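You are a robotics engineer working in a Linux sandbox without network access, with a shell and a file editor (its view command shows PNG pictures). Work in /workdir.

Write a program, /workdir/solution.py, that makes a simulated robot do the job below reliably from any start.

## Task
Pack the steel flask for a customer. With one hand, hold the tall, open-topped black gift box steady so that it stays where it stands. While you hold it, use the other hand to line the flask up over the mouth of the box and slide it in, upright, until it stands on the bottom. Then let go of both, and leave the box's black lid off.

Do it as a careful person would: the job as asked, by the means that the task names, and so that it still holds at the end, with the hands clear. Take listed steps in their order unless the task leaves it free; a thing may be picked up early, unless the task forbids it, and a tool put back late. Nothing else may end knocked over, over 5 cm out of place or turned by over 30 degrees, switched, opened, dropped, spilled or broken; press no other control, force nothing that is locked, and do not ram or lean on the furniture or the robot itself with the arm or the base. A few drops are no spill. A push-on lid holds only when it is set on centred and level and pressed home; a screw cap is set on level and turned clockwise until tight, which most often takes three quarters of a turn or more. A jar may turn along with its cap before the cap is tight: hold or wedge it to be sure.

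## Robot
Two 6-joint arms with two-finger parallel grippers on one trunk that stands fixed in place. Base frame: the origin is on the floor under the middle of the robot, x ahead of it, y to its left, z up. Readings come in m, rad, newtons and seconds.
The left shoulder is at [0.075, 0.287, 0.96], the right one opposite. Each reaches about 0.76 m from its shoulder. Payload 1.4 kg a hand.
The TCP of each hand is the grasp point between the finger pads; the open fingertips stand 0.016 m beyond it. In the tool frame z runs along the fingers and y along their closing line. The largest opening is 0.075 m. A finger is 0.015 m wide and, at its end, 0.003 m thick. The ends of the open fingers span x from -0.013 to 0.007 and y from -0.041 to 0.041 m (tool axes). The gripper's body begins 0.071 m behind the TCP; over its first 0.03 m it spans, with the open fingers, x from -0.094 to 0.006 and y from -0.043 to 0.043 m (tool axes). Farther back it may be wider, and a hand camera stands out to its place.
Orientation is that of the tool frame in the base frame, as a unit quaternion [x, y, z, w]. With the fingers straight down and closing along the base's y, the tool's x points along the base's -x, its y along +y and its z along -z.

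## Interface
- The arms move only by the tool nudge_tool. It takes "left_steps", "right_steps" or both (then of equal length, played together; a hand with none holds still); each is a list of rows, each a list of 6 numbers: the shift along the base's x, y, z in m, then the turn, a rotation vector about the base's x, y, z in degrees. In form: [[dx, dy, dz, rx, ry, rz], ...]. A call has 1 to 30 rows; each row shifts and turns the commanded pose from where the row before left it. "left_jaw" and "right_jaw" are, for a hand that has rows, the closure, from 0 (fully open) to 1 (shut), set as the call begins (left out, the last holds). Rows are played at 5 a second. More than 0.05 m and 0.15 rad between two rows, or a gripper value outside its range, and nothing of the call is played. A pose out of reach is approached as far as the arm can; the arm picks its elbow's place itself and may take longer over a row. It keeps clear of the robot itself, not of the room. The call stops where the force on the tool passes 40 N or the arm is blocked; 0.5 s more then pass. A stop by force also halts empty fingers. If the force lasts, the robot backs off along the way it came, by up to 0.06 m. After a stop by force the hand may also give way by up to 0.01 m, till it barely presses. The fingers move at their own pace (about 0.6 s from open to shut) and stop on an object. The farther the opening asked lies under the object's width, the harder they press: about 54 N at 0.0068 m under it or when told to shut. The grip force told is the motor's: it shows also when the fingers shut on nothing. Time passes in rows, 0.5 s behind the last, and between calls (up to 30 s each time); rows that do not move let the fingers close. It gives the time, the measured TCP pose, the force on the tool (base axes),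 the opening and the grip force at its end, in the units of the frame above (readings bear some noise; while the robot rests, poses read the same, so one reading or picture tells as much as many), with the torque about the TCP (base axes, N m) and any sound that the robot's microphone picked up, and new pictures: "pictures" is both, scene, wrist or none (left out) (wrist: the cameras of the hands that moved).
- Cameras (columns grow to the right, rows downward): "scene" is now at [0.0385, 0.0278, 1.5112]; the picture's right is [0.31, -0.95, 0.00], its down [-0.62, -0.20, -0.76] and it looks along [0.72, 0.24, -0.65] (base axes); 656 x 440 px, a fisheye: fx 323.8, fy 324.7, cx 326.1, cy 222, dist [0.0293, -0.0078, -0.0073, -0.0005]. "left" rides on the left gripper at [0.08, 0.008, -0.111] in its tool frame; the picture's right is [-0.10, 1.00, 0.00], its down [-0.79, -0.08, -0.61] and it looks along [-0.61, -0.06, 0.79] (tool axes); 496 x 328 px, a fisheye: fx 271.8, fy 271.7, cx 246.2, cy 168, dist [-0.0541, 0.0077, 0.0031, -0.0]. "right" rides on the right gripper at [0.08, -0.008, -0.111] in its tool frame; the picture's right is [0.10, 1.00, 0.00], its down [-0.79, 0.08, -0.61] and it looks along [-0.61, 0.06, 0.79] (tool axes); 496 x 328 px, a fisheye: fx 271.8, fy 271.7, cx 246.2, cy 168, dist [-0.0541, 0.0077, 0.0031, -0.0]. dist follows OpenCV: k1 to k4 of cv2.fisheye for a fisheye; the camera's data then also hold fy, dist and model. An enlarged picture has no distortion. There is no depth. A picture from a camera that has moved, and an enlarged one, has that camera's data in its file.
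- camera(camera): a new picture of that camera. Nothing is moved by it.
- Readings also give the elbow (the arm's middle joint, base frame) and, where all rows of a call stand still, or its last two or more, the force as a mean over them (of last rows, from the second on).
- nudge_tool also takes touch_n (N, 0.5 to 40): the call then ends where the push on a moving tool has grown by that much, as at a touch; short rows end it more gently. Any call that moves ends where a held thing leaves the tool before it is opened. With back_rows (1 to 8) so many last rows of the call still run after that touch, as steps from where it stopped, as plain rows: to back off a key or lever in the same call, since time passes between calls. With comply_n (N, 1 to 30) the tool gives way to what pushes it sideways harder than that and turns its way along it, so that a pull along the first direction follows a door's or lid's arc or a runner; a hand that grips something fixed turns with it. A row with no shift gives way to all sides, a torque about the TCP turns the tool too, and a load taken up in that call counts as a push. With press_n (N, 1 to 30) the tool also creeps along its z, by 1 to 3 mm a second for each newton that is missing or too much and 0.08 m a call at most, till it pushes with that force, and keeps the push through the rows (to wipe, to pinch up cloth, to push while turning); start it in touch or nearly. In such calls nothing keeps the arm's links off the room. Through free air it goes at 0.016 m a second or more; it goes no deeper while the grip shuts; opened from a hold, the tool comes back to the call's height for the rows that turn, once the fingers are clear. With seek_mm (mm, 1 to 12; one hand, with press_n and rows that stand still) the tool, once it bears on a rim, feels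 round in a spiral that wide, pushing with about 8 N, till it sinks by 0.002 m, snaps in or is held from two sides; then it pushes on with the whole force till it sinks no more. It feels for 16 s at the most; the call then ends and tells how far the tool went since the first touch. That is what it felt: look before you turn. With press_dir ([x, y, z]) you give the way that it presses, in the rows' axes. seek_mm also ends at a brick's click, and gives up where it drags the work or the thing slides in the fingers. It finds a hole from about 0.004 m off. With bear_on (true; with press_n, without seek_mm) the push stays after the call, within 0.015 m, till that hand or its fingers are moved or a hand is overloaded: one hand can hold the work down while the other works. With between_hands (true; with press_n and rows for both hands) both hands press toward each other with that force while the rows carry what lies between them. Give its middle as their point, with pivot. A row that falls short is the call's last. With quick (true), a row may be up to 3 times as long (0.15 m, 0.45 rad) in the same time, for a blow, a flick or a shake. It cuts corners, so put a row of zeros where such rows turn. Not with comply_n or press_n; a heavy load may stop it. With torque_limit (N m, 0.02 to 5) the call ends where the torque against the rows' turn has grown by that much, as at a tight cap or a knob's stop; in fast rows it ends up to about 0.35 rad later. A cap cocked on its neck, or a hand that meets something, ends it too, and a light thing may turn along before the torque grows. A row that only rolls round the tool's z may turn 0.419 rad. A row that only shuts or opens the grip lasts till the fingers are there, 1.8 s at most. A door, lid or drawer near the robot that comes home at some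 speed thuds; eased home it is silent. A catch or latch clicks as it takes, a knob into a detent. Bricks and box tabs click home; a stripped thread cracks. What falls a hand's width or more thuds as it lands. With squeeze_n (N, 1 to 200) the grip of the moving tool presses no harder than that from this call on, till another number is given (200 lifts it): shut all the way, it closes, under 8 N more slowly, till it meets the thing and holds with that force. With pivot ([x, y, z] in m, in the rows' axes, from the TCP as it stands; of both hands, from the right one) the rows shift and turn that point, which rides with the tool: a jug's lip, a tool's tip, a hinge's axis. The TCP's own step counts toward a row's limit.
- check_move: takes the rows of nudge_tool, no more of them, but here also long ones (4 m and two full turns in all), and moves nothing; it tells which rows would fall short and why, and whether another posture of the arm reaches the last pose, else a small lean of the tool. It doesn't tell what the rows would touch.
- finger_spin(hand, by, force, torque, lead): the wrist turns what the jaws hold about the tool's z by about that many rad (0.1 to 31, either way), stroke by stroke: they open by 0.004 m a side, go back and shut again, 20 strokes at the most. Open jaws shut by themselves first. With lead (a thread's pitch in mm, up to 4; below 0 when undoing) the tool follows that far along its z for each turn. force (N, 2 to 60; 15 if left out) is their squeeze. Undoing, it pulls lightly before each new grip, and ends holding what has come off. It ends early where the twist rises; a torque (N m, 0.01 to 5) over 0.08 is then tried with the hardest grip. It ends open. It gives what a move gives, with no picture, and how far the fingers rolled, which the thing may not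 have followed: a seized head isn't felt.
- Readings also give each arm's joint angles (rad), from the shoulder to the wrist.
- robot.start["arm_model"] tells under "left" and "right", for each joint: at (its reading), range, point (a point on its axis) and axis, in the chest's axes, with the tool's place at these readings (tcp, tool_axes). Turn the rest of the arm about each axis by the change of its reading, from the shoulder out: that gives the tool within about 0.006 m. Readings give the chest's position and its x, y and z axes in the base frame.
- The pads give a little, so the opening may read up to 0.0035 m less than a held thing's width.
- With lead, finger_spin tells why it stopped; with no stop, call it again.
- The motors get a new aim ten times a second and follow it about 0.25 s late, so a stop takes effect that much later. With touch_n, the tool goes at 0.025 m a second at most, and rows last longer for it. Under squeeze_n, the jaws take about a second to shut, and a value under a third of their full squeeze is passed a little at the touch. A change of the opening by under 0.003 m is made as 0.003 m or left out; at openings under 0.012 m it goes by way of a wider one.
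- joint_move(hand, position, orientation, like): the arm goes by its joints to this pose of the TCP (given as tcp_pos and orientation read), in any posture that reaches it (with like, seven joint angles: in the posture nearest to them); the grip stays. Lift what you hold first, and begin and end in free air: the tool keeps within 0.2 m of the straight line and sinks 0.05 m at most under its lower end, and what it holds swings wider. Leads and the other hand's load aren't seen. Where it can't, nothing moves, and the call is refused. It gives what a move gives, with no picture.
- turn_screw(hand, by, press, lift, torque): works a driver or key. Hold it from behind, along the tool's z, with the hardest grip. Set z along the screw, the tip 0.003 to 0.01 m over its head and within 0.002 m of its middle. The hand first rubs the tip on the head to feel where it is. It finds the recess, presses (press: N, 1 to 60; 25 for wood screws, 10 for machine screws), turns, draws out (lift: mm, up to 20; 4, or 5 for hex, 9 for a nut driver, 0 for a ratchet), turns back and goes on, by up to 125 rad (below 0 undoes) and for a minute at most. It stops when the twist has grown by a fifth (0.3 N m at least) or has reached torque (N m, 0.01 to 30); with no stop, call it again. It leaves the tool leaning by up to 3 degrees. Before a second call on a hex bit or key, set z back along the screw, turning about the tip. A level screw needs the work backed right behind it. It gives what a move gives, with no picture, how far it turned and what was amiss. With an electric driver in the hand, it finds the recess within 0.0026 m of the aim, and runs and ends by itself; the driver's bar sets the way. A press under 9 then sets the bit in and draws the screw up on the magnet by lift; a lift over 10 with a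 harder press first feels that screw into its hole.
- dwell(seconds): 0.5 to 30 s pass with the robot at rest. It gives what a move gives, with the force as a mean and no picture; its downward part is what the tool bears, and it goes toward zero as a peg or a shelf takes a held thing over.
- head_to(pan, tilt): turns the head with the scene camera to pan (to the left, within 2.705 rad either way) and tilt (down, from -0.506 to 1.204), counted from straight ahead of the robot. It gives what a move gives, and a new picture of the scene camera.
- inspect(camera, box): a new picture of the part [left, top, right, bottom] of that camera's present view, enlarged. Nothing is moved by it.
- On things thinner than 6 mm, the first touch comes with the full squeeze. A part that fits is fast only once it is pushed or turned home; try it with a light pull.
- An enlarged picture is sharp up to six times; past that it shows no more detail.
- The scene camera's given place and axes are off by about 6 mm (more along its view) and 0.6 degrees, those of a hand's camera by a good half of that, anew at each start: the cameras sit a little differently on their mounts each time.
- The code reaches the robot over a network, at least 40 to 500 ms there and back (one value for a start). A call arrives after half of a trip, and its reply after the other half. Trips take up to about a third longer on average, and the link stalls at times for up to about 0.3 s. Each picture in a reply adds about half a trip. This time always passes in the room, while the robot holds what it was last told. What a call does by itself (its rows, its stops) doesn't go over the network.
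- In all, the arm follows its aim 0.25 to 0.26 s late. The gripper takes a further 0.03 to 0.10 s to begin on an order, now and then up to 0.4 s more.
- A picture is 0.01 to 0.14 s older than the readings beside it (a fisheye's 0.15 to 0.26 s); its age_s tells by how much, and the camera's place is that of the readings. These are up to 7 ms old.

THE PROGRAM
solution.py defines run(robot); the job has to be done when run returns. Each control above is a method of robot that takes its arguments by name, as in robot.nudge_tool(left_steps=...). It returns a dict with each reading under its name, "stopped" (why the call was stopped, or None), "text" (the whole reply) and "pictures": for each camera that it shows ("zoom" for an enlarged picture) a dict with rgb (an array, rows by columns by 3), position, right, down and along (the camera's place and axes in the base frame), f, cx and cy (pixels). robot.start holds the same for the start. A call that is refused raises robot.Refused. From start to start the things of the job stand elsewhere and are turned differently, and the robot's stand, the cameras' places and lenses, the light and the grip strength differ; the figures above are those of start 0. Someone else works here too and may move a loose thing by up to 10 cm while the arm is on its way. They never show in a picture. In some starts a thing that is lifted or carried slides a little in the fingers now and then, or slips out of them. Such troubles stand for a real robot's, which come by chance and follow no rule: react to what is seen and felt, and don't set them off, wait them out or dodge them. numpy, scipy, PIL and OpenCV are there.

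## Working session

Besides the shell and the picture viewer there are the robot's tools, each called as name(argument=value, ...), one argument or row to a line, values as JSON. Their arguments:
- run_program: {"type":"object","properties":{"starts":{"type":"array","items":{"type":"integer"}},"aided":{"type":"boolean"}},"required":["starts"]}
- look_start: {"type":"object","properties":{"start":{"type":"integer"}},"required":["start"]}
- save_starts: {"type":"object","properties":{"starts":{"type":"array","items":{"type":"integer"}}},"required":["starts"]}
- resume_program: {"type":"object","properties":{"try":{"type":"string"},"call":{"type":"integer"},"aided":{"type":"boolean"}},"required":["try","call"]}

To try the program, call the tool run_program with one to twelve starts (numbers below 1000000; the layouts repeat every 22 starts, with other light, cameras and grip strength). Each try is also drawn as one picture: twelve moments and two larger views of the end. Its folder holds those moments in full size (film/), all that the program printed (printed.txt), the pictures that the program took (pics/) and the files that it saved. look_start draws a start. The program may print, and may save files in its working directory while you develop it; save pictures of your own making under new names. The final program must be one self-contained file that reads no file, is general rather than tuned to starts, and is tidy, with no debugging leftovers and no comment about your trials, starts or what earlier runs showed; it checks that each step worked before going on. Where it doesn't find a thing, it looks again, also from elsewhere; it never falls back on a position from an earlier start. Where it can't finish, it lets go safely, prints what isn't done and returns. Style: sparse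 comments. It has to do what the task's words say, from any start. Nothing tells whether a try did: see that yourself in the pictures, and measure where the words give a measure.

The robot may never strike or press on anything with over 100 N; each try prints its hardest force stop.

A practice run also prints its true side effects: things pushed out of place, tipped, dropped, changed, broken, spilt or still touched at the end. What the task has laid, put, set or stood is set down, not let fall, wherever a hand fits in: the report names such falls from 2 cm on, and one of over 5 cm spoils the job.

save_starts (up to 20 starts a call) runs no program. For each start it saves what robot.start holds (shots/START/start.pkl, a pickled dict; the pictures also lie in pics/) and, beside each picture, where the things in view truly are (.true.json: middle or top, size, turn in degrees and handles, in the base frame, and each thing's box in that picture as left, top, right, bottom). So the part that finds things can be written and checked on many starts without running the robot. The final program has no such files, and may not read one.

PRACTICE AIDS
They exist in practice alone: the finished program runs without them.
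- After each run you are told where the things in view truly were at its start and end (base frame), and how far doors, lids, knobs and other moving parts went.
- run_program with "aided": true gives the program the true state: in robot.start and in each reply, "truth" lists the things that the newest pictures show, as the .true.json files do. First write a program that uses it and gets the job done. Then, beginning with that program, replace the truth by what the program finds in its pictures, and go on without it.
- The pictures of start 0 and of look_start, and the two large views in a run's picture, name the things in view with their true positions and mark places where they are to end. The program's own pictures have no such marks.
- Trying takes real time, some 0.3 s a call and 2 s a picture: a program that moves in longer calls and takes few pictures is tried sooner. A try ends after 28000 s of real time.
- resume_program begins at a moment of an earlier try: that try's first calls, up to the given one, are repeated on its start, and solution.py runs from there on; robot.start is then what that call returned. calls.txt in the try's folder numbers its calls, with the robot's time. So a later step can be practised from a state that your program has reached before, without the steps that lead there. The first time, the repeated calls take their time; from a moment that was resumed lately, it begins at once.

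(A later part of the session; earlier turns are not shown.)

run_program(
  starts=[10,2,7,8,9,11,14,15],
  aided=true,
)

```text
start 10: the program ran to its end; ended at 154 s after 82 calls; force stops 0; side effects: none; picture: runs/009_start10/film.png
truly, at the start (base frame, m): tall gift box middle [0.405, -0.056, 0.893], turned -40.0 degrees; steel flask middle [0.421, 0.213, 0.898], turned 69.0 degrees; black box lid middle [0.555, -0.271, 0.827], turned -88.0 degrees; ink pad lid middle [0.659, -0.042, 0.82], turned to -0.0 degrees (shut 0.0, open 120.0); souvenir stamp middle [0.652, 0.068, 0.844], turned -78.0 degrees; pen box middle [0.484, 0.482, 0.822], turned -88.0 degrees; writing board middle [0.658, 0.188, 0.806], turned -92.0 degrees; ink pad middle [0.662, -0.042, 0.811], turned -88.0 degrees; glass pen middle [0.484, 0.482, 0.834], turned -88.0 degrees; pen box lid middle [0.484, 0.482, 0.816], turned -88.0 degrees; writing board middle [0.657, 0.333, 0.806], turned -85.0 degrees; pen box middle [0.484, 0.528, 0.822], turned -88.0 degrees
truly, at the end (base frame, m): tall gift box middle [0.406, -0.058, 0.893], turned -39.0 degrees; steel flask middle [0.409, -0.063, 0.9], turned -3.0 degrees; glass pen middle [0.484, 0.482, 0.834], turned -88.0 degrees; ink bottle cap middle [0.67, 0.514, 0.951], turned -78.0 degrees; pen box middle [0.484, 0.482, 0.822], turned -88.0 degrees; glass pen middle [0.486, 0.528, 0.834], turned -88.0 degrees; price card middle [0.662, 0.607, 1.007], turned -91.0 degrees; pen box lid middle [0.484, 0.482, 0.816], turned -88.0 degrees; card holder middle [0.664, 0.607, 0.997], turned -91.0 degrees; pen box middle [0.484, 0.528, 0.822], turned -88.0 degrees; ink bottle cap middle [0.659, 0.574, 0.951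], turned -60.0 degrees; glass pen middle [0.483, 0.573, 0.834], turned -88.0 degrees; pen box lid middle [0.484, 0.528, 0.816], turned -88.0 degrees; nib guard middle [0.559, 0.531, 0.837], turned -88.0 degrees; price card middle [0.601, 0.597, 0.89], turned -88.0 degrees; pen box middle [0.485, 0.573, 0.822], turned -88.0 degrees
truly, parts that move: ink pad lid turns from 0 (shut) to 120 (open) degrees: -0 at the start, -0 to -0 on the way, -0 at the end; parcel scale tare button slides from 0 (shut) to 2 (open) mm: -0 at the start, -0 to -0 on the way, -0 at the end
Done: the flask stands in the box.

start 2: the program ran to its end; ended at 135 s after 80 calls; force stops 0; side effects: none; picture: runs/009_start2/film.png
truly, at the start (base frame, m): tall gift box middle [0.408, -0.16, 0.886], turned 70.0 degrees; steel flask middle [0.382, 0.002, 0.891], turned -180.0 degrees; tall gift box inside top [0.408, -0.16, 0.8], turned 70.0 degrees; black box lid middle [0.503, -0.231, 0.82], turned -90.0 degrees; souvenir stamp middle [0.613, 0.104, 0.837], turned -80.0 degrees; ink pad lid middle [0.615, -0.006, 0.813], turned to -0.0 degrees (shut 0.0, open 120.0); parcel scale middle [0.668, -0.346, 0.807], turned -90.0 degrees; ink pad middle [0.618, -0.006, 0.804], turned -90.0 degrees; coin middle [0.703, -0.091, 0.799], turned -90.0 degrees
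truly, at the end (base frame, m): tall gift box middle [0.408, -0.16, 0.886], turned 70.0 degrees; steel flask middle [0.412, -0.16, 0.893], turned 170.0 degrees; ink bottle cap middle [0.648, 0.549, 0.944], turned -80.0 degrees; glass pen middle [0.461, 0.525, 0.827], turned -90.0 degrees; price card middle [0.643, 0.643, 1.0], turned -93.0 degrees; pen box middle [0.461, 0.525, 0.815], turned -90.0 degrees; ink bottle cap middle [0.639, 0.61, 0.944], turned -62.0 degrees; card holder middle [0.645, 0.643, 0.99], turned -93.0 degrees; glass pen middle [0.465, 0.57, 0.827], turned -90.0 degrees; pen box lid middle [0.461, 0.525, 0.809], turned -90.0 degrees; ink bottle middle [0.648, 0.549, 0.915], turned -80.0 degrees; pen box middle [0.463, 0.57, 0.815], turned -90.0 degrees; pen box lid middle [0.463, 0.57, 0.809], turned -90.0 degrees; glass pen middle [0.464, 0.615, 0.827], turned -90.0 degrees; black box lid middle [0.503, -0.231, 0.82], turned -90.0 degrees; price card middle [0.582, 0.636, 0.883], turned -90.0 degrees
truly, parts that move: ink pad lid turns from 0 (shut) to 120 (open) degrees: -0 at the start, -0 to -0 on the way, -0 at the end; parcel scale tare button slides from 0 (shut) to 2 (open) mm: -0 at the start, -0 to -0 on the way, -0 at the end; print key slides from 0 (shut) to 3 (open) mm: -0 at the start, -0 to -0 on the way, -0 at the end; printer power switch slides from 0 (shut) to 10 (open) mm: 0 at the start, 0 to 0 on the way, 0 at the end; bath start key slides from 0 (shut) to 3 (open) mm: -0 at the start, -0 to -0 on the way, -0 at the end; bath timer dial turns from 0 (shut) to 180 (open) degrees: 0 at the start, 0 to 0 on the way, 0 at the end
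Done: the flask stands in the box.

start 7: the program ran to its end; ended at 289 s after 162 calls; force stops 0; side effects: none; picture: runs/009_start7/film.png
truly, at the start (base frame, m): tall gift box middle [0.501, -0.045, 0.885], turned -178.0 degrees; steel flask middle [0.574, 0.059, 0.89], turned 142.0 degrees; black box lid middle [0.493, -0.286, 0.819], turned -97.0 degrees; ink pad lid middle [0.632, -0.077, 0.812], turned to -0.0 degrees (shut 0.0, open 120.0); ink pad middle [0.635, -0.077, 0.803], turned -97.0 degrees; souvenir stamp middle [0.643, 0.033, 0.836], turned -87.0 degrees; writing board middle [0.668, 0.151, 0.798], turned -101.0 degrees; pen box middle [0.543, 0.469, 0.814], turned -97.0 degrees; glass pen middle [0.543, 0.469, 0.826], turned -97.0 degrees; pen box lid middle [0.543, 0.469, 0.808], turned -97.0 degrees; parcel scale tare button middle [0.551, -0.465, 0.816], slid to -0.0 (shut 0.0, open 0.002)
truly, at the end (base frame, m): tall gift box middle [0.496, -0.037, 0.885], turned -174.0 degrees; steel flask middle [0.503, -0.032, 0.892], turned 105.0 degrees; glass pen middle [0.543, 0.469, 0.826], turned -97.0 degrees; pen box middle [0.543, 0.469, 0.814], turned -97.0 degrees; glass pen middle [0.552, 0.514, 0.826], turned -97.0 degrees; pen box lid middle [0.543, 0.469, 0.808], turned -97.0 degrees; pen box middle [0.55, 0.514, 0.814], turned -97.0 degrees; pen box lid middle [0.55, 0.514, 0.808], turned -97.0 degrees; glass pen middle [0.557, 0.559, 0.826], turned -97.0 degrees; black box lid middle [0.493, -0.286, 0.819], turned -97.0 degrees; ink bottle cap middle [0.732, 0.47, 0.943], turned -87.0 degrees; pen box middle [0.559, 0.558, 0.814], turned -97.0 degrees; nib guard middle [0.625, 0.505, 0.829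], turned -97.0 degrees; price card middle [0.739, 0.564, 0.999], turned -100.0 degrees; pen box lid middle [0.559, 0.558, 0.808], turned -97.0 degrees; ink bottle cap middle [0.73, 0.532, 0.943], turned -69.0 degrees
truly, parts that move: ink pad lid turns from 0 (shut) to 120 (open) degrees: -0 at the start, -0 to -0 on the way, -0 at the end; parcel scale tare button slides from 0 (shut) to 2 (open) mm: -0 at the start, -0 to -0 on the way, -0 at the end; bath timer dial turns from 0 (shut) to 180 (open) degrees: 0 at the start, 0 to 0 on the way, 0 at the end; printer power switch slides from 0 (shut) to 10 (open) mm: 0 at the start, 0 to 0 on the way, 0 at the end; bath start key slides from 0 (shut) to 3 (open) mm: -0 at the start, -0 to -0 on the way, -0 at the end; bath lid turns from 0 (shut) to 105 (open) degrees: -0 at the start, -0 to -0 on the way, -0 at the end; print key slides from 0 (shut) to 3 (open) mm: -0 at the start, -0 to -0 on the way, -0 at the end
Trouble: the flask sticks in the box
Done: the flask stands in the box.

start 8: the program ran to its end; ended at 138 s after 87 calls; force stops 0; side effects: none; picture: runs/009_start8/film.png
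truly, at the start (base frame, m): tall gift box middle [0.446, 0.008, 0.887], turned 165.0 degrees; steel flask middle [0.454, 0.196, 0.892], turned -68.0 degrees; black box lid middle [0.55, -0.219, 0.82], turned -83.0 degrees; souvenir stamp middle [0.62, 0.127, 0.838], turned -73.0 degrees; writing board middle [0.616, 0.247, 0.8], turned -87.0 degrees; ink pad lid middle [0.635, 0.018, 0.814], turned to -0.0 degrees (shut 0.0, open 120.0); ink pad middle [0.638, 0.018, 0.805], turned -83.0 degrees; pen box middle [0.419, 0.527, 0.816], turned -83.0 degrees; glass pen middle [0.419, 0.527, 0.828], turned -83.0 degrees; pen box lid middle [0.419, 0.527, 0.809], turned -83.0 degrees; writing board middle [0.604, 0.392, 0.8], turned -80.0 degrees
truly, at the end (base frame, m): tall gift box middle [0.446, 0.009, 0.887], turned 166.0 degrees; steel flask middle [0.449, 0.007, 0.894], turned -129.0 degrees; ink bottle cap middle [0.602, 0.573, 0.945], turned -73.0 degrees; price card middle [0.586, 0.666, 1.001], turned -86.0 degrees; glass pen middle [0.419, 0.527, 0.828], turned -83.0 degrees; ink bottle cap middle [0.586, 0.632, 0.945], turned -55.0 degrees; card holder middle [0.588, 0.666, 0.991], turned -86.0 degrees; ink bottle middle [0.602, 0.573, 0.915], turned -73.0 degrees; pen box middle [0.419, 0.527, 0.816], turned -83.0 degrees; glass pen middle [0.417, 0.572, 0.828], turned -83.0 degrees; pen box lid middle [0.419, 0.527, 0.809], turned -83.0 degrees; pen box middle [0.415, 0.572, 0.816], turned -83.0 degrees; acrylic riser middle [0.618, 0.646, 0.927], turned -83.0 degrees; price card middle [0.526, 0.651, 0.883], turned -83.0 degrees; ink bottle middle [0.586, 0.632, 0.915], turned -55.0 degrees; glass pen middle [0.411, 0.617, 0.828], turned -83.0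 degrees
truly, parts that move: ink pad lid turns from 0 (shut) to 120 (open) degrees: -0 at the start, -0 to -0 on the way, -0 at the end; parcel scale tare button slides from 0 (shut) to 2 (open) mm: -0 at the start, -0 to -0 on the way, -0 at the end; bath start key slides from 0 (shut) to 3 (open) mm: -0 at the start, -0 to -0 on the way, -0 at the end; bath timer dial turns from 0 (shut) to 180 (open) degrees: 0 at the start, 0 to 0 on the way, 0 at the end; printer power switch slides from 0 (shut) to 10 (open) mm: 0 at the start, 0 to 0 on the way, 0 at the end; print key slides from 0 (shut) to 3 (open) mm: -0 at the start, -0 to -0 on the way, -0 at the end
Done: the flask stands in the box.

start 9: the program ran to its end; ended at 129 s after 88 calls; force stops 0; side effects: none; picture: runs/009_start9/film.png
truly, at the start (base frame, m): tall gift box middle [0.422, -0.143, 0.883], turned -120.0 degrees; steel flask middle [0.452, 0.191, 0.888], turned -25.0 degrees; tall gift box inside top [0.422, -0.143, 0.797], turned -120.0 degrees; parcel scale tare button middle [0.575, -0.425, 0.815], slid to -0.0 (shut 0.0, open 0.002); souvenir stamp middle [0.639, 0.077, 0.834], turned -84.0 degrees; black box lid middle [0.507, -0.25, 0.817], turned -94.0 degrees; writing board middle [0.657, 0.196, 0.796], turned -98.0 degrees; ink pad lid middle [0.634, -0.033, 0.811], turned to -0.0 degrees (shut 0.0, open 120.0); ink pad middle [0.637, -0.033, 0.801], turned -94.0 degrees
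truly, at the end (base frame, m): tall gift box middle [0.423, -0.144, 0.883], turned -121.0 degrees; steel flask middle [0.42, -0.156, 0.89], turned -61.0 degrees; glass pen middle [0.515, 0.507, 0.825], turned -94.0 degrees; pen box middle [0.515, 0.507, 0.813], turned -94.0 degrees; glass pen middle [0.522, 0.552, 0.825], turned -94.0 degrees; pen box lid middle [0.515, 0.507, 0.806], turned -94.0 degrees; ink bottle cap middle [0.704, 0.518, 0.942], turned -84.0 degrees; black box lid middle [0.507, -0.25, 0.817], turned -94.0 degrees; pen box middle [0.52, 0.552, 0.813], turned -94.0 degrees; price card middle [0.705, 0.612, 0.997], turned -97.0 degrees; pen box lid middle [0.52, 0.552, 0.806], turned -94.0 degrees; card holder middle [0.707, 0.612, 0.988], turned -97.0 degrees; glass pen middle [0.524, 0.597, 0.825], turned -94.0 degrees; ink bottle cap middle [0.699, 0.58, 0.942], turned -66.0 degrees; nib guard middle [0.595, 0.547, 0.827], turned -94.0 degrees; pen box middle [0.526, 0.597, 0.813], turned -94.0 degrees
truly, parts that move: parcel scale tare button slides from 0 (shut) to 2 (open) mm: -0 at the start, -0 to -0 on the way, -0 at the end; ink pad lid turns from 0 (shut) to 120 (open) degrees: -0 at the start, -0 to -0 on the way, -0 at the end; printer power switch slides from 0 (shut) to 10 (open) mm: 0 at the start, 0 to 0 on the way, 0 at the end; print key slides from 0 (shut) to 3 (open) mm: -0 at the start, -0 to -0 on the way, -0 at the end; bath timer dial turns from 0 (shut) to 180 (open) degrees: 0 at the start, 0 to 0 on the way, 0 at the end
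Done: the flask stands in the box.

start 11: the program ran to its end; ended at 121 s after 78 calls; force stops 0; side effects: none; picture: runs/009_start11/film.png
truly, at the start (base frame, m): tall gift box middle [0.451, -0.044, 0.883], turned 0.0 degrees; steel flask middle [0.568, 0.065, 0.888], turned -85.0 degrees; black box lid middle [0.537, -0.28, 0.816], turned -91.0 degrees; ink pad lid middle [0.653, -0.058, 0.81], turned to -0.0 degrees (shut 0.0, open 120.0); ink pad middle [0.656, -0.058, 0.801], turned -91.0 degrees; souvenir stamp middle [0.653, 0.052, 0.834], turned -81.0 degrees
truly, at the end (base frame, m): tall gift box middle [0.45, -0.043, 0.883], turned 0.0 degrees; steel flask middle [0.458, -0.045, 0.89], turned -141.0 degrees; glass pen middle [0.509, 0.476, 0.824], turned -91.0 degrees; pen box middle [0.509, 0.476, 0.812], turned -91.0 degrees; glass pen middle [0.513, 0.521, 0.824], turned -91.0 degrees; price card middle [0.693, 0.591, 0.997], turned -94.0 degrees; ink bottle cap middle [0.696, 0.497, 0.941], turned -81.0 degrees; pen box lid middle [0.509, 0.476, 0.805], turned -91.0 degrees; pen box middle [0.511, 0.521, 0.812], turned -91.0 degrees; card holder middle [0.695, 0.59, 0.987], turned -94.0 degrees; glass pen middle [0.513, 0.566, 0.824], turned -91.0 degrees; ink bottle cap middle [0.689, 0.558, 0.941], turned -63.0 degrees; pen box lid middle [0.511, 0.521, 0.805], turned -91.0 degrees; pen box middle [0.515, 0.566, 0.812], turned -91.0 degrees; nib guard middle [0.586, 0.52, 0.827], turned -91.0 degrees; price card middle [0.632, 0.584, 0.879], turned -91.0 degrees
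truly, parts that move: ink pad lid turns from 0 (shut) to 120 (open) degrees: -0 at the start, -0 to -0 on the way, -0 at the end; parcel scale tare button slides from 0 (shut) to 2 (open) mm: -0 at the start, -0 to -0 on the way, -0 at the end; bath timer dial turns from 0 (shut) to 180 (open) degrees: 0 at the start, 0 to 0 on the way, 0 at the end; bath lid turns from 0 (shut) to 105 (open) degrees: -0 at the start, -0 to -0 on the way, -0 at the end; bath start key slides from 0 (shut) to 3 (open) mm: -0 at the start, -0 to -0 on the way, -0 at the end; printer power switch slides from 0 (shut) to 10 (open) mm: 0 at the start, 0 to 0 on the way, 0 at the end
Done: the flask stands in the box.

start 14: the program ran to its end; ended at 119 s after 80 calls; force stops 0; side effects: none; picture: runs/009_start14/film.png
truly, at the start (base frame, m): tall gift box middle [0.421, -0.07, 0.895], turned -124.0 degrees; steel flask middle [0.386, 0.156, 0.9], turned 4.0 degrees; tall gift box inside top [0.421, -0.07, 0.809], turned -124.0 degrees; black box lid middle [0.5, -0.278, 0.828], turned -92.0 degrees; parcel scale tare button middle [0.573, -0.451, 0.826], slid to -0.0 (shut 0.0, open 0.002); souvenir stamp middle [0.622, 0.053, 0.846], turned -82.0 degrees; writing board middle [0.636, 0.172, 0.808], turned -96.0 degrees; ink pad lid middle [0.62, -0.057, 0.822], turned to -0.0 degrees (shut 0.0, open 120.0); ink pad middle [0.623, -0.058, 0.813], turned -92.0 degrees; pen box middle [0.485, 0.479, 0.824], turned -92.0 degrees; glass pen middle [0.485, 0.479, 0.836], turned -92.0 degrees; writing board middle [0.646, 0.317, 0.808], turned -89.0 degrees; pen box lid middle [0.485, 0.479, 0.817], turned -92.0 degrees; parcel scale middle [0.661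, -0.399, 0.816], turned -92.0 degrees
truly, at the end (base frame, m): tall gift box middle [0.422, -0.073, 0.895], turned -124.0 degrees; steel flask middle [0.426, -0.073, 0.902], turned -16.0 degrees; glass pen middle [0.485, 0.479, 0.836], turned -92.0 degrees; ink bottle cap middle [0.672, 0.496, 0.953], turned -82.0 degrees; price card middle [0.671, 0.59, 1.008], turned -95.0 degrees; pen box middle [0.485, 0.479, 0.824], turned -92.0 degrees; glass pen middle [0.49, 0.524, 0.836], turned -92.0 degrees; card holder middle [0.673, 0.59, 0.999], turned -95.0 degrees; ink bottle cap middle [0.665, 0.557, 0.953], turned -64.0 degrees; pen box lid middle [0.485, 0.479, 0.817], turned -92.0 degrees; pen box middle [0.488, 0.524, 0.824], turned -92.0 degrees; glass pen middle [0.49, 0.569, 0.836], turned -92.0 degrees; pen box lid middle [0.488, 0.524, 0.817], turned -92.0 degrees; nib guard middle [0.563, 0.521, 0.838], turned -92.0 degrees; price card middle [0.609, 0.585, 0.891], turned -92.0 degrees; pen box middle [0.492, 0.569, 0.824], turned -92.0 degrees
truly, parts that move: parcel scale tare button slides from 0 (shut) to 2 (open) mm: -0 at the start, -0 to -0 on the way, -0 at the end; ink pad lid turns from 0 (shut) to 120 (open) degrees: -0 at the start, -0 to -0 on the way, -0 at the end; printer power switch slides from 0 (shut) to 10 (open) mm: 0 at the start, 0 to 0 on the way, 0 at the end; bath timer dial turns from 0 (shut) to 180 (open) degrees: 0 at the start, 0 to 0 on the way, 0 at the end; bath start key slides from 0 (shut) to 3 (open) mm: -0 at the start, -0 to -0 on the way, -0 at the end; print key slides from 0 (shut) to 3 (open) mm: -0 at the start, -0 to -0 on the way, -0 at the end
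Done: the flask stands in the box.

start 15: the program ran to its end; ended at 130 s after 87 calls; force stops 0; side effects: none; picture: runs/009_start15/film.png
truly, at the start (base frame, m): tall gift box middle [0.336, -0.153, 0.885], turned -7.0 degrees; steel flask middle [0.43, 0.125, 0.89], turned 1.0 degrees; black box lid middle [0.488, -0.284, 0.818], turned -97.0 degrees; ink pad lid middle [0.626, -0.073, 0.812], turned to -0.0 degrees (shut 0.0, open 120.0); ink pad middle [0.629, -0.074, 0.803], turned -97.0 degrees; parcel scale middle [0.638, -0.417, 0.806], turned -97.0 degrees; souvenir stamp middle [0.637, 0.036, 0.836], turned -87.0 degrees; coin middle [0.703, -0.168, 0.798], turned -97.0 degrees; coin middle [0.711, -0.199, 0.798], turned -97.0 degrees
truly, at the end (base frame, m): tall gift box middle [0.336, -0.151, 0.885], turned -7.0 degrees; steel flask middle [0.34, -0.155, 0.892], turned -56.0 degrees; black box lid middle [0.488, -0.284, 0.818], turned -97.0 degrees; glass pen middle [0.535, 0.472, 0.826], turned -97.0 degrees; pen box middle [0.535, 0.472, 0.814], turned -97.0 degrees; glass pen middle [0.544, 0.517, 0.826], turned -97.0 degrees; pen box lid middle [0.535, 0.472, 0.807], turned -97.0 degrees; pen box middle [0.542, 0.517, 0.814], turned -97.0 degrees; price card middle [0.73, 0.568, 0.999], turned -100.0 degrees; ink bottle cap middle [0.724, 0.474, 0.943], turned -87.0 degrees; glass pen middle [0.549, 0.561, 0.826], turned -97.0 degrees; pen box lid middle [0.542, 0.517, 0.807], turned -97.0 degrees; parcel scale middle [0.638, -0.417, 0.806], turned -97.0 degrees; card holder middle [0.732, 0.567, 0.989], turned -100.0 degrees; pen box middle [0.551, 0.561, 0.814], turned -97.0 degrees; ink bottle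 cap middle [0.722, 0.535, 0.943], turned -69.0 degrees
truly, parts that move: ink pad lid turns from 0 (shut) to 120 (open) degrees: -0 at the start, -0 to -0 on the way, -0 at the end; parcel scale tare button slides from 0 (shut) to 2 (open) mm: -0 at the start, -0 to -0 on the way, -0 at the end; bath timer dial turns from 0 (shut) to 180 (open) degrees: 0 at the start, 0 to 0 on the way, 0 at the end; bath start key slides from 0 (shut) to 3 (open) mm: -0 at the start, -0 to -0 on the way, -0 at the end
Done: the flask stands in the box.
```

```bash
cd /workdir && wc -l src/*.py && cat src/kin.py src/vis.py
```

```text
  180 src/arm.py
   27 src/exp1.py
   17 src/exp2.py
   43 src/exp_base.py
  421 src/job.py
  111 src/kin.py
  146 src/plan.py
   48 src/rec.py
  125 src/shapes.py
  239 src/vis.py
 1357 total
import contextlib
import copy
import itertools

import cv2
import numpy as np
from scipy.spatial.transform import Rotation as Rot

DEG = np.pi / 180
UP = np.array([0.0, 0.0, 1.0])
JOINTS = [0, 1, 3, 4, 5, 6]


def unit(v):
    v = np.asarray(v, float)
    return v / np.linalg.norm(v, axis=-1, keepdims=True)


def turn(vec):
    return cv2.Rodrigues(np.asarray(vec, float))[0]


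def turn_vec(R):
    return Rot.from_matrix(R).as_rotvec()


def heading(yaw):
    return np.array([np.cos(yaw), np.sin(yaw), 0.0])


def tool_axes(yaw, pitch):
    """Fingers point toward yaw, pitch below level, and close along a level line."""
    z = heading(yaw) * np.cos(pitch) - UP * np.sin(pitch)
    y = heading(yaw + np.pi / 2)
    return np.column_stack([np.cross(y, z), y, z])


def between(a, b):
    """The smallest turn that takes direction a to b."""
    axis = np.cross(a, b)
    size = np.linalg.norm(axis) + 1e-12
    return turn(axis / size * np.arctan2(size, a @ b))


def yaw_of(v):
    return float(np.arctan2(v[1], v[0]))


def wrap(angle):
    return (angle + np.pi) % (2 * np.pi) - np.pi


class Pose:
    def __init__(self, pos, R=None):
        self.pos, self.R = np.array(pos, float), np.eye(3) if R is None else R

    def __iter__(self):
        return iter((self.pos, self.R))

    def __mul__(self, other):
        return Pose(self.at(other.pos), self.R @ other.R)

    def at(self, local):
        return np.asarray(local) @ self.R.T + self.pos

    def inverse(self):
        return Pose(-self.pos @ self.R, self.R.T)

    def shifted(self, by):
        return Pose(self.pos + by, self.R)

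    def toward(self, other, share):
        return Pose(self.pos + share * (other.pos - self.pos), turn(share * turn_vec(other.R @ self.R.T)) @ self.R)


class Chain:
    def __init__(self, start, side):
        m = start["arm_model"][side]
        origin, axes = np.array(start["chest position"]), np.array(start["chest axes"]).T
        self.at = np.array(m["at"])[JOINTS]
        self.lo, self.hi = np.array(m["range"])[JOINTS].T
        self.points = np.array(m["point"])[JOINTS] @ axes.T + origin
        self.axes = unit(np.array(m["axis"])[JOINTS] @ axes.T)
        self.tcp = axes @ np.array(m["tcp"]) + origin
        self.R = Rot.from_matrix(axes @ np.array(m["tool_axes"]).T).as_matrix()

    def forward(self, q):
        R, t = np.eye(3), np.zeros(3)
        points, axes = [], []
        for p, a, d in zip(self.points, self.axes, q - self.at):
            points.append(R @ p + t)
            axes.append(R @ a)
            step = turn(a * d)
            t = t + R @ (p - step @ p)
            R = R @ step
        return R @ self.tcp + t, R @ self.R, np.array(points), np.array(axes)

    def solve(self, pos, R, q):
        q = np.array(q, float)
        for _ in range(40):
            p, Rq, points, axes = self.forward(q)
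            err = np.r_[pos - p, 0.2 * cv2.Rodrigues(R @ Rq.T)[0].ravel()]
            if np.linalg.norm(err) < 2e-4:
                return q
            J = np.vstack([np.cross(axes, p - points).T, 0.2 * axes.T])
            dq = np.linalg.solve(J.T @ J + 1e-5 * np.eye(6), J.T @ err)
            q = np.clip(q + dq * min(1.0, 0.4 / np.abs(dq).max()), self.lo, self.hi)
        return None

    def margin(self, q):
        return float(np.minimum(q - self.lo, self.hi - q).min())


class Camera:
    def __init__(self, pic):
        self.size = np.array(np.shape(pic["rgb"])[1::-1])
        self.origin = np.array(pic["position"], float)
        self.axes = Rot.from_matrix([pic["right"], pic["down"], pic["along"]]).as_matrix()
        self.f = np.array([pic["f"], pic.get("fy", pic["f"])])
        self.centre = np.array([pic["cx"], pic["cy"]])
        self.dist = pic["dist"] if pic.get("model") == "fisheye" else None

    @property
    def pose(self):
        return Pose(self.origin, self.axes.T)

    @pose.setter
    def pose(self, pose):
        self.origin, self.axes = pose.pos, pose.R.T

    def project(self, points):
        d = (points - self.origin) @ self.axes.T
        if self.dist is None:
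            return self.centre + self.f * d[..., :2] / np.maximum(d[..., 2:], 1e-4)
        r = np.linalg.norm(d[..., :2], axis=-1, keepdims=True) + 1e-9
        a = np.arctan2(r, d[..., 2:])
        return self.centre + self.f * d[..., :2] / r * a * np.polyval([*self.dist[::-1], 1], np.minimum(a, 1.4) ** 2)

    def scale(self, point):
        return self.f[0] / np.linalg.norm(point - self.origin)

    def frame(self, points):
        """The square part of the picture that holds the points."""
        uv = np.clip(self.project(points), 0, self.size - 1)
        side = np.clip(np.ptp(uv, axis=0).max(), 90, self.size.min() - 1)
        corner = np.clip((uv.min(0) + uv.max(0) - side) / 2, 0, self.size - 1 - side)
        return [int(c) for c in (*corner, *(corner + side))]


class View(Camera):
    """A picture with its colour gradients and a mask of what other things hide."""

    def __init__(self, pic):
        super().__init__(pic)
        self.rgb = np.asarray(pic["rgb"])
        tone = cv2.GaussianBlur(np.sqrt(self.rgb.astype(np.float32) + 8), (0, 0), 1.0)
        self.gx = cv2.Sobel(tone, -1, 1, 0, scale=0.125)
        self.gy = cv2.Sobel(tone, -1, 0, 1, scale=0.125)
        self.hidden = np.zeros(self.rgb.shape[:2], np.uint8)

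    def hide(self, solids):
        for points in solids:
            points = points[(points - self.origin) @ self.axes[2] > 0.02]
            if len(points) > 2:
                hull = cv2.convexHull(self.project(points).astype(np.int32))
                cv2.fillConvexPoly(self.hidden, hull, 1)
                cv2.polylines(self.hidden, [hull], True, 1, 7)
        return self

    def behind(self, solids):
        view = copy.copy(self)
        view.hidden = self.hidden.copy()
        return view.hide(solids)

    def sees(self, uv):
        inside = ((uv > 3) & (uv < self.size - 4)).all(-1)
        u, v = np.moveaxis(np.clip(uv, 0, self.size - 1).astype(int), -1, 0)
        return inside & (self.hidden[v, u] == 0)

    def trace(self, shape, pos, R):
        """The visible outline: points, pixels, outward normals, weights and dark-inside flags."""
        rows = shape((self.origin - pos) @ R)
        points = rows[:, :3] @ R.T + pos
        uv = self.project(points)
        along = unit(self.project(points + 1e-4 * rows[:, 3:6] @ R.T) - uv + 1e-9)
        keep = self.sees(uv)
        normal = along[:, ::-1] * [1, -1]
        return points[keep], uv[keep], normal[keep], rows[keep, 6], rows[keep, 7] > 0

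    def edges(self, uv, normal, dark, reach):
        """Offsets and strengths (0 to 1) of the edges that cross each normal."""
        steps = np.arange(-reach - 1, reach + 2)
        along = normal[:, ::-1] * [-1, 1]
        n, t = normal[:, None, :, None], along[:, None, :, None]
        across = aside = 0
        for k in (-3, -1, 1, 3):
            grid = (uv[:, None] + steps[:, None] * normal[:, None] + k * along[:, None]).astype(np.float32)
            g = np.stack([cv2.remap(im, grid, None, cv2.INTER_LINEAR) for im in (self.gx, self.gy)], 2)
            across, aside = across + (g * n).sum(2) / 4, aside + (g * t).sum(2) / 4
        size, off = np.linalg.norm(across, axis=-1), np.linalg.norm(aside, axis=-1)
        strength = edge_strength(size) * (size ** 2 / (size ** 2 + off ** 2 + 1e-9)) ** 4
        strength = strength * np.where(dark[:, None] & (across.sum(-1) < 0), 0.2, 1.0)
        a, b, c = size[:, :-2], size[:, 1:-1], size[:, 2:]
        peak = (b > a) & (b >= c)
        offset = steps[1:-1] + peak * 0.5 * (c - a) / np.maximum(2 * b - a - c, 1e-9)
        return offset, strength[:, 1:-1] * peak

    def edge_maps(self, cell):
        """For 24 directions of the normal, the edge strength near each cell: of either sign, and dark inside."""
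        cols, rows = self.size // cell
        total = (self.gx ** 2 + self.gy ** 2).sum(-1) + 1e-9
        strength = edge_strength(np.sqrt(total))
        xx, xy, yy = [(a * b).sum(-1) / total for a, b in ((self.gx, self.gx), (self.gx, self.gy), (self.gy, self.gy))]
        sx, sy = self.gx.sum(-1), self.gy.sum(-1)
        maps = np.zeros((2, 24, rows, cols), np.float32)
        for k in range(24):
            c, s = float(np.cos(k * np.pi / 12)), float(np.sin(k * np.pi / 12))
            m = strength * cv2.pow(c * c * xx + 2 * c * s * xy + s * s * yy, 8) * (c * sx + s * sy > 0)
            m = cv2.dilate(cv2.blur(m, (3, 3)), np.ones((cell | 1, cell | 1), np.uint8))
            maps[1, k] = cv2.resize(m[:rows * cell, :cols * cell], (cols, rows), interpolation=cv2.INTER_AREA)
        maps[0] = np.maximum(maps[1], np.roll(maps[1], 12, 0))
        return maps - 0.7 * maps.mean(1, keepdims=True)


def edge_strength(size):
    return 0.6 * size ** 2 / (size ** 2 + 0.17 ** 2) + 0.4 * size / (size + 0.8)


def direction_bin(normal):
    return np.round(np.arctan2(normal[..., 1], normal[..., 0]) * 12 / np.pi).astype(int) % 24


class Guess(Pose):
    """A pose, and how well it is known: information over a shift (m) and a turn (rad)."""

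    def __init__(self, pos, R, shift=1.0, tilt=1.0, spin=None, info=None):
        super().__init__(pos, R)
        spread = np.r_[np.broadcast_to(shift, 3), tilt, tilt, tilt if spin is None else spin]
        self.info = np.diag(spread ** -2.0) if info is None else info
        self.support = 0.0

    def offset(self, pos, R):
        return np.r_[pos - self.pos, cv2.Rodrigues(R @ self.R.T)[0].ravel()]

    def loosened(self, shift, tilt, way):
        """The same guess with more doubt, the most of it along way."""
        way = np.r_[way, 0, 0, 0]
        spread = np.linalg.inv(self.info) + np.diag([shift ** 2] * 3 + [tilt ** 2] * 3) + np.outer(way, way)
        return Guess(*self, info=np.linalg.inv(spread))

    def carried(self, frame):
        both = np.kron(np.eye(2), frame.R)
        return Guess(*(frame * self), info=both @ self.info @ both.T)

    def surprise(self, other):
        d = self.offset(other.pos, other.R)
        return float(d @ self.info @ d)


def fit(views, shape, prior, begin=None, widths=(5.0, 2.5, 1.3), least=0):
    """Pulls a shape's outline onto the nearest edges. support is the share of it that lies on edges."""
    pos, R = begin or (prior.pos, prior.R)
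    for width in widths:
        parts = []
        for view in views:
            points, uv, normal, weight, dark = view.trace(shape, pos, R)
            if len(points) < 8:
                continue
            slope = np.stack([((view.project(points + 1e-5 * e) - uv) * normal).sum(1) / 1e-5 for e in np.eye(3)], 1)
            J = np.hstack([slope, np.cross(points - pos, slope)])
            parts.append((J, weight, *view.edges(uv, normal, dark, int(3 * width) + 2)))
        if not parts:
            return Guess(pos, R, info=prior.info)
        J, weight, offset, strength = map(np.concatenate, zip(*parts))
        step, index = np.zeros(6), np.arange(len(J))
        for _ in range(5):
            match = strength * np.exp(-0.5 * ((offset - (J @ step)[:, None]) / width) ** 2)
            best = match.argmax(1)
            w = weight * match[index, best] / (1.0 + width) ** 2
            info = prior.info + (J.T * w) @ J
            step = np.linalg.solve(info, (J.T * w) @ offset[index, best] - prior.info @ prior.offset(pos, R))
        pos, R = pos + step[:3], turn(step[3:]) @ R
    found = Guess(pos, R, info=info)
    found.support = float(weight @ match[index, best] / max(least, weight.sum() + 3))
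    return found


def slide(view, shape, begins, reach, ways, least=0):
    """Slides the outline of each beginning pose up to reach (m) along two ways. Gives the matches, best first."""
    scale = view.scale(begins[len(begins) // 2][0])
    cell = int(np.clip(0.0015 * scale, 2, 6))
    n = int(reach * scale / cell) + 1
    maps = np.pad(view.edge_maps(cell), [(0, 0), (0, 0), (n, n + 1), (n, n + 1)])
    windows = np.lib.stride_tricks.sliding_window_view(maps, (2 * n + 1, 2 * n + 1), (2, 3))
    grid = np.stack(np.meshgrid(*[np.arange(-n, n + 1)] * 2), -1)
    matches = []
    for pos, R in begins:
        points, uv, normal, weight, dark = view.trace(shape, pos, R)
        if len(uv) < 8:
            continue
        u, v = (uv // cell).astype(int).T
        score = np.tensordot(weight.astype(np.float32), windows[dark.astype(int), direction_bin(normal), v, u], 1)
        score = score / max(least, weight.sum() + 3) - 0.02 * (grid ** 2).sum(-1) / n ** 2
        slope = np.stack([(view.project(points + 1e-4 * way) - uv).mean(0) for way in ways], 1) / 1e-4
        for _ in range(2):
            best = np.unravel_index(score.argmax(), score.shape)
            matches.append((score[best], pos + np.linalg.solve(slope, grid[best] * cell) @ ways, R))
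            score[np.abs(grid - grid[best]).max(-1) < 4] = -1
    return [m[1:] for m in sorted(matches, key=lambda m: -m[0])]


def search(view, shape, prior, reach, depths=(0,), rolls=(0,), spins=(0,)):
    """Finds a shape near its expected pose."""
    ray = unit(prior.pos - view.origin)
    level = unit(ray * [1, 1, 0])
    begins = [(prior.pos + ray * d, turn(level * a) @ turn(UP * b) @ prior.R) for d in depths for a in rolls for b in spins]
    matches = slide(view, shape, begins, reach, view.axes[:2])
    fits = [fit([view], shape, prior, m) for m in matches[:7] + [None]]
    best = max(fits, key=lambda g: g.support - 0.003 * prior.surprise(g))
    return fit([view], shape, prior, (best.pos, best.R), (2.5, 1.3))


def scan(view, shape, height, turns):
    """Places all over the counter where the shape may stand, best first."""
    begins = [(np.array([x, y, height]), R) for x in np.arange(0.27, 0.73, 0.055) for y in np.arange(-0.42, 0.48, 0.055) for R in turns]
    least = 0.85 * shape(view.origin - [0.5, 0, height])[:, 6].sum()
    picked = []
    for pos, R in slide(view, shape, begins, 0.032, np.eye(3)[:2], least):
        if sum(np.linalg.norm(pos - p) < 0.04 for p, _ in picked) < 3:
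            picked.append((pos, R))
        if len(picked) == 18:
            break
    fits = [fit([view], shape, Guess(pos, R, (0.02, 0.02, 0.012), 0.008, 0.2), widths=(3.0, 1.5, 0.9), least=least) for pos, R in picked]
    return sorted(fits, key=lambda g: -g.support)


def stroke(a, b, weight=1.0, eye=None, inner=None, gap=0.003):
    """Outline rows along a line. With inner, a point on its dark side, it runs so that the normal points away from that."""
    a, b = np.array(a, float), np.array(b, float)
    if inner is not None and np.cross(b - a, a - eye) @ (inner - a) > 0:
        a, b = b, a
    n = max(1, int(np.linalg.norm(b - a) / gap))
    points = a + (b - a) * ((np.arange(n) + 0.5) / n)[:, None]
    return np.hstack([points, np.tile([*unit(b - a), weight, inner is not None], (n, 1))])


def arc(radius, z, middle, half, weight=1.0):
    a = middle + np.linspace(-half, half, max(2, int(2 * half * radius / 0.0025)))
    c, s, one = np.cos(a), np.sin(a), np.ones(len(a))
    return np.column_stack([radius * c, radius * s, z * one, -s, c, 0 * one, weight * one, 0 * one])
```

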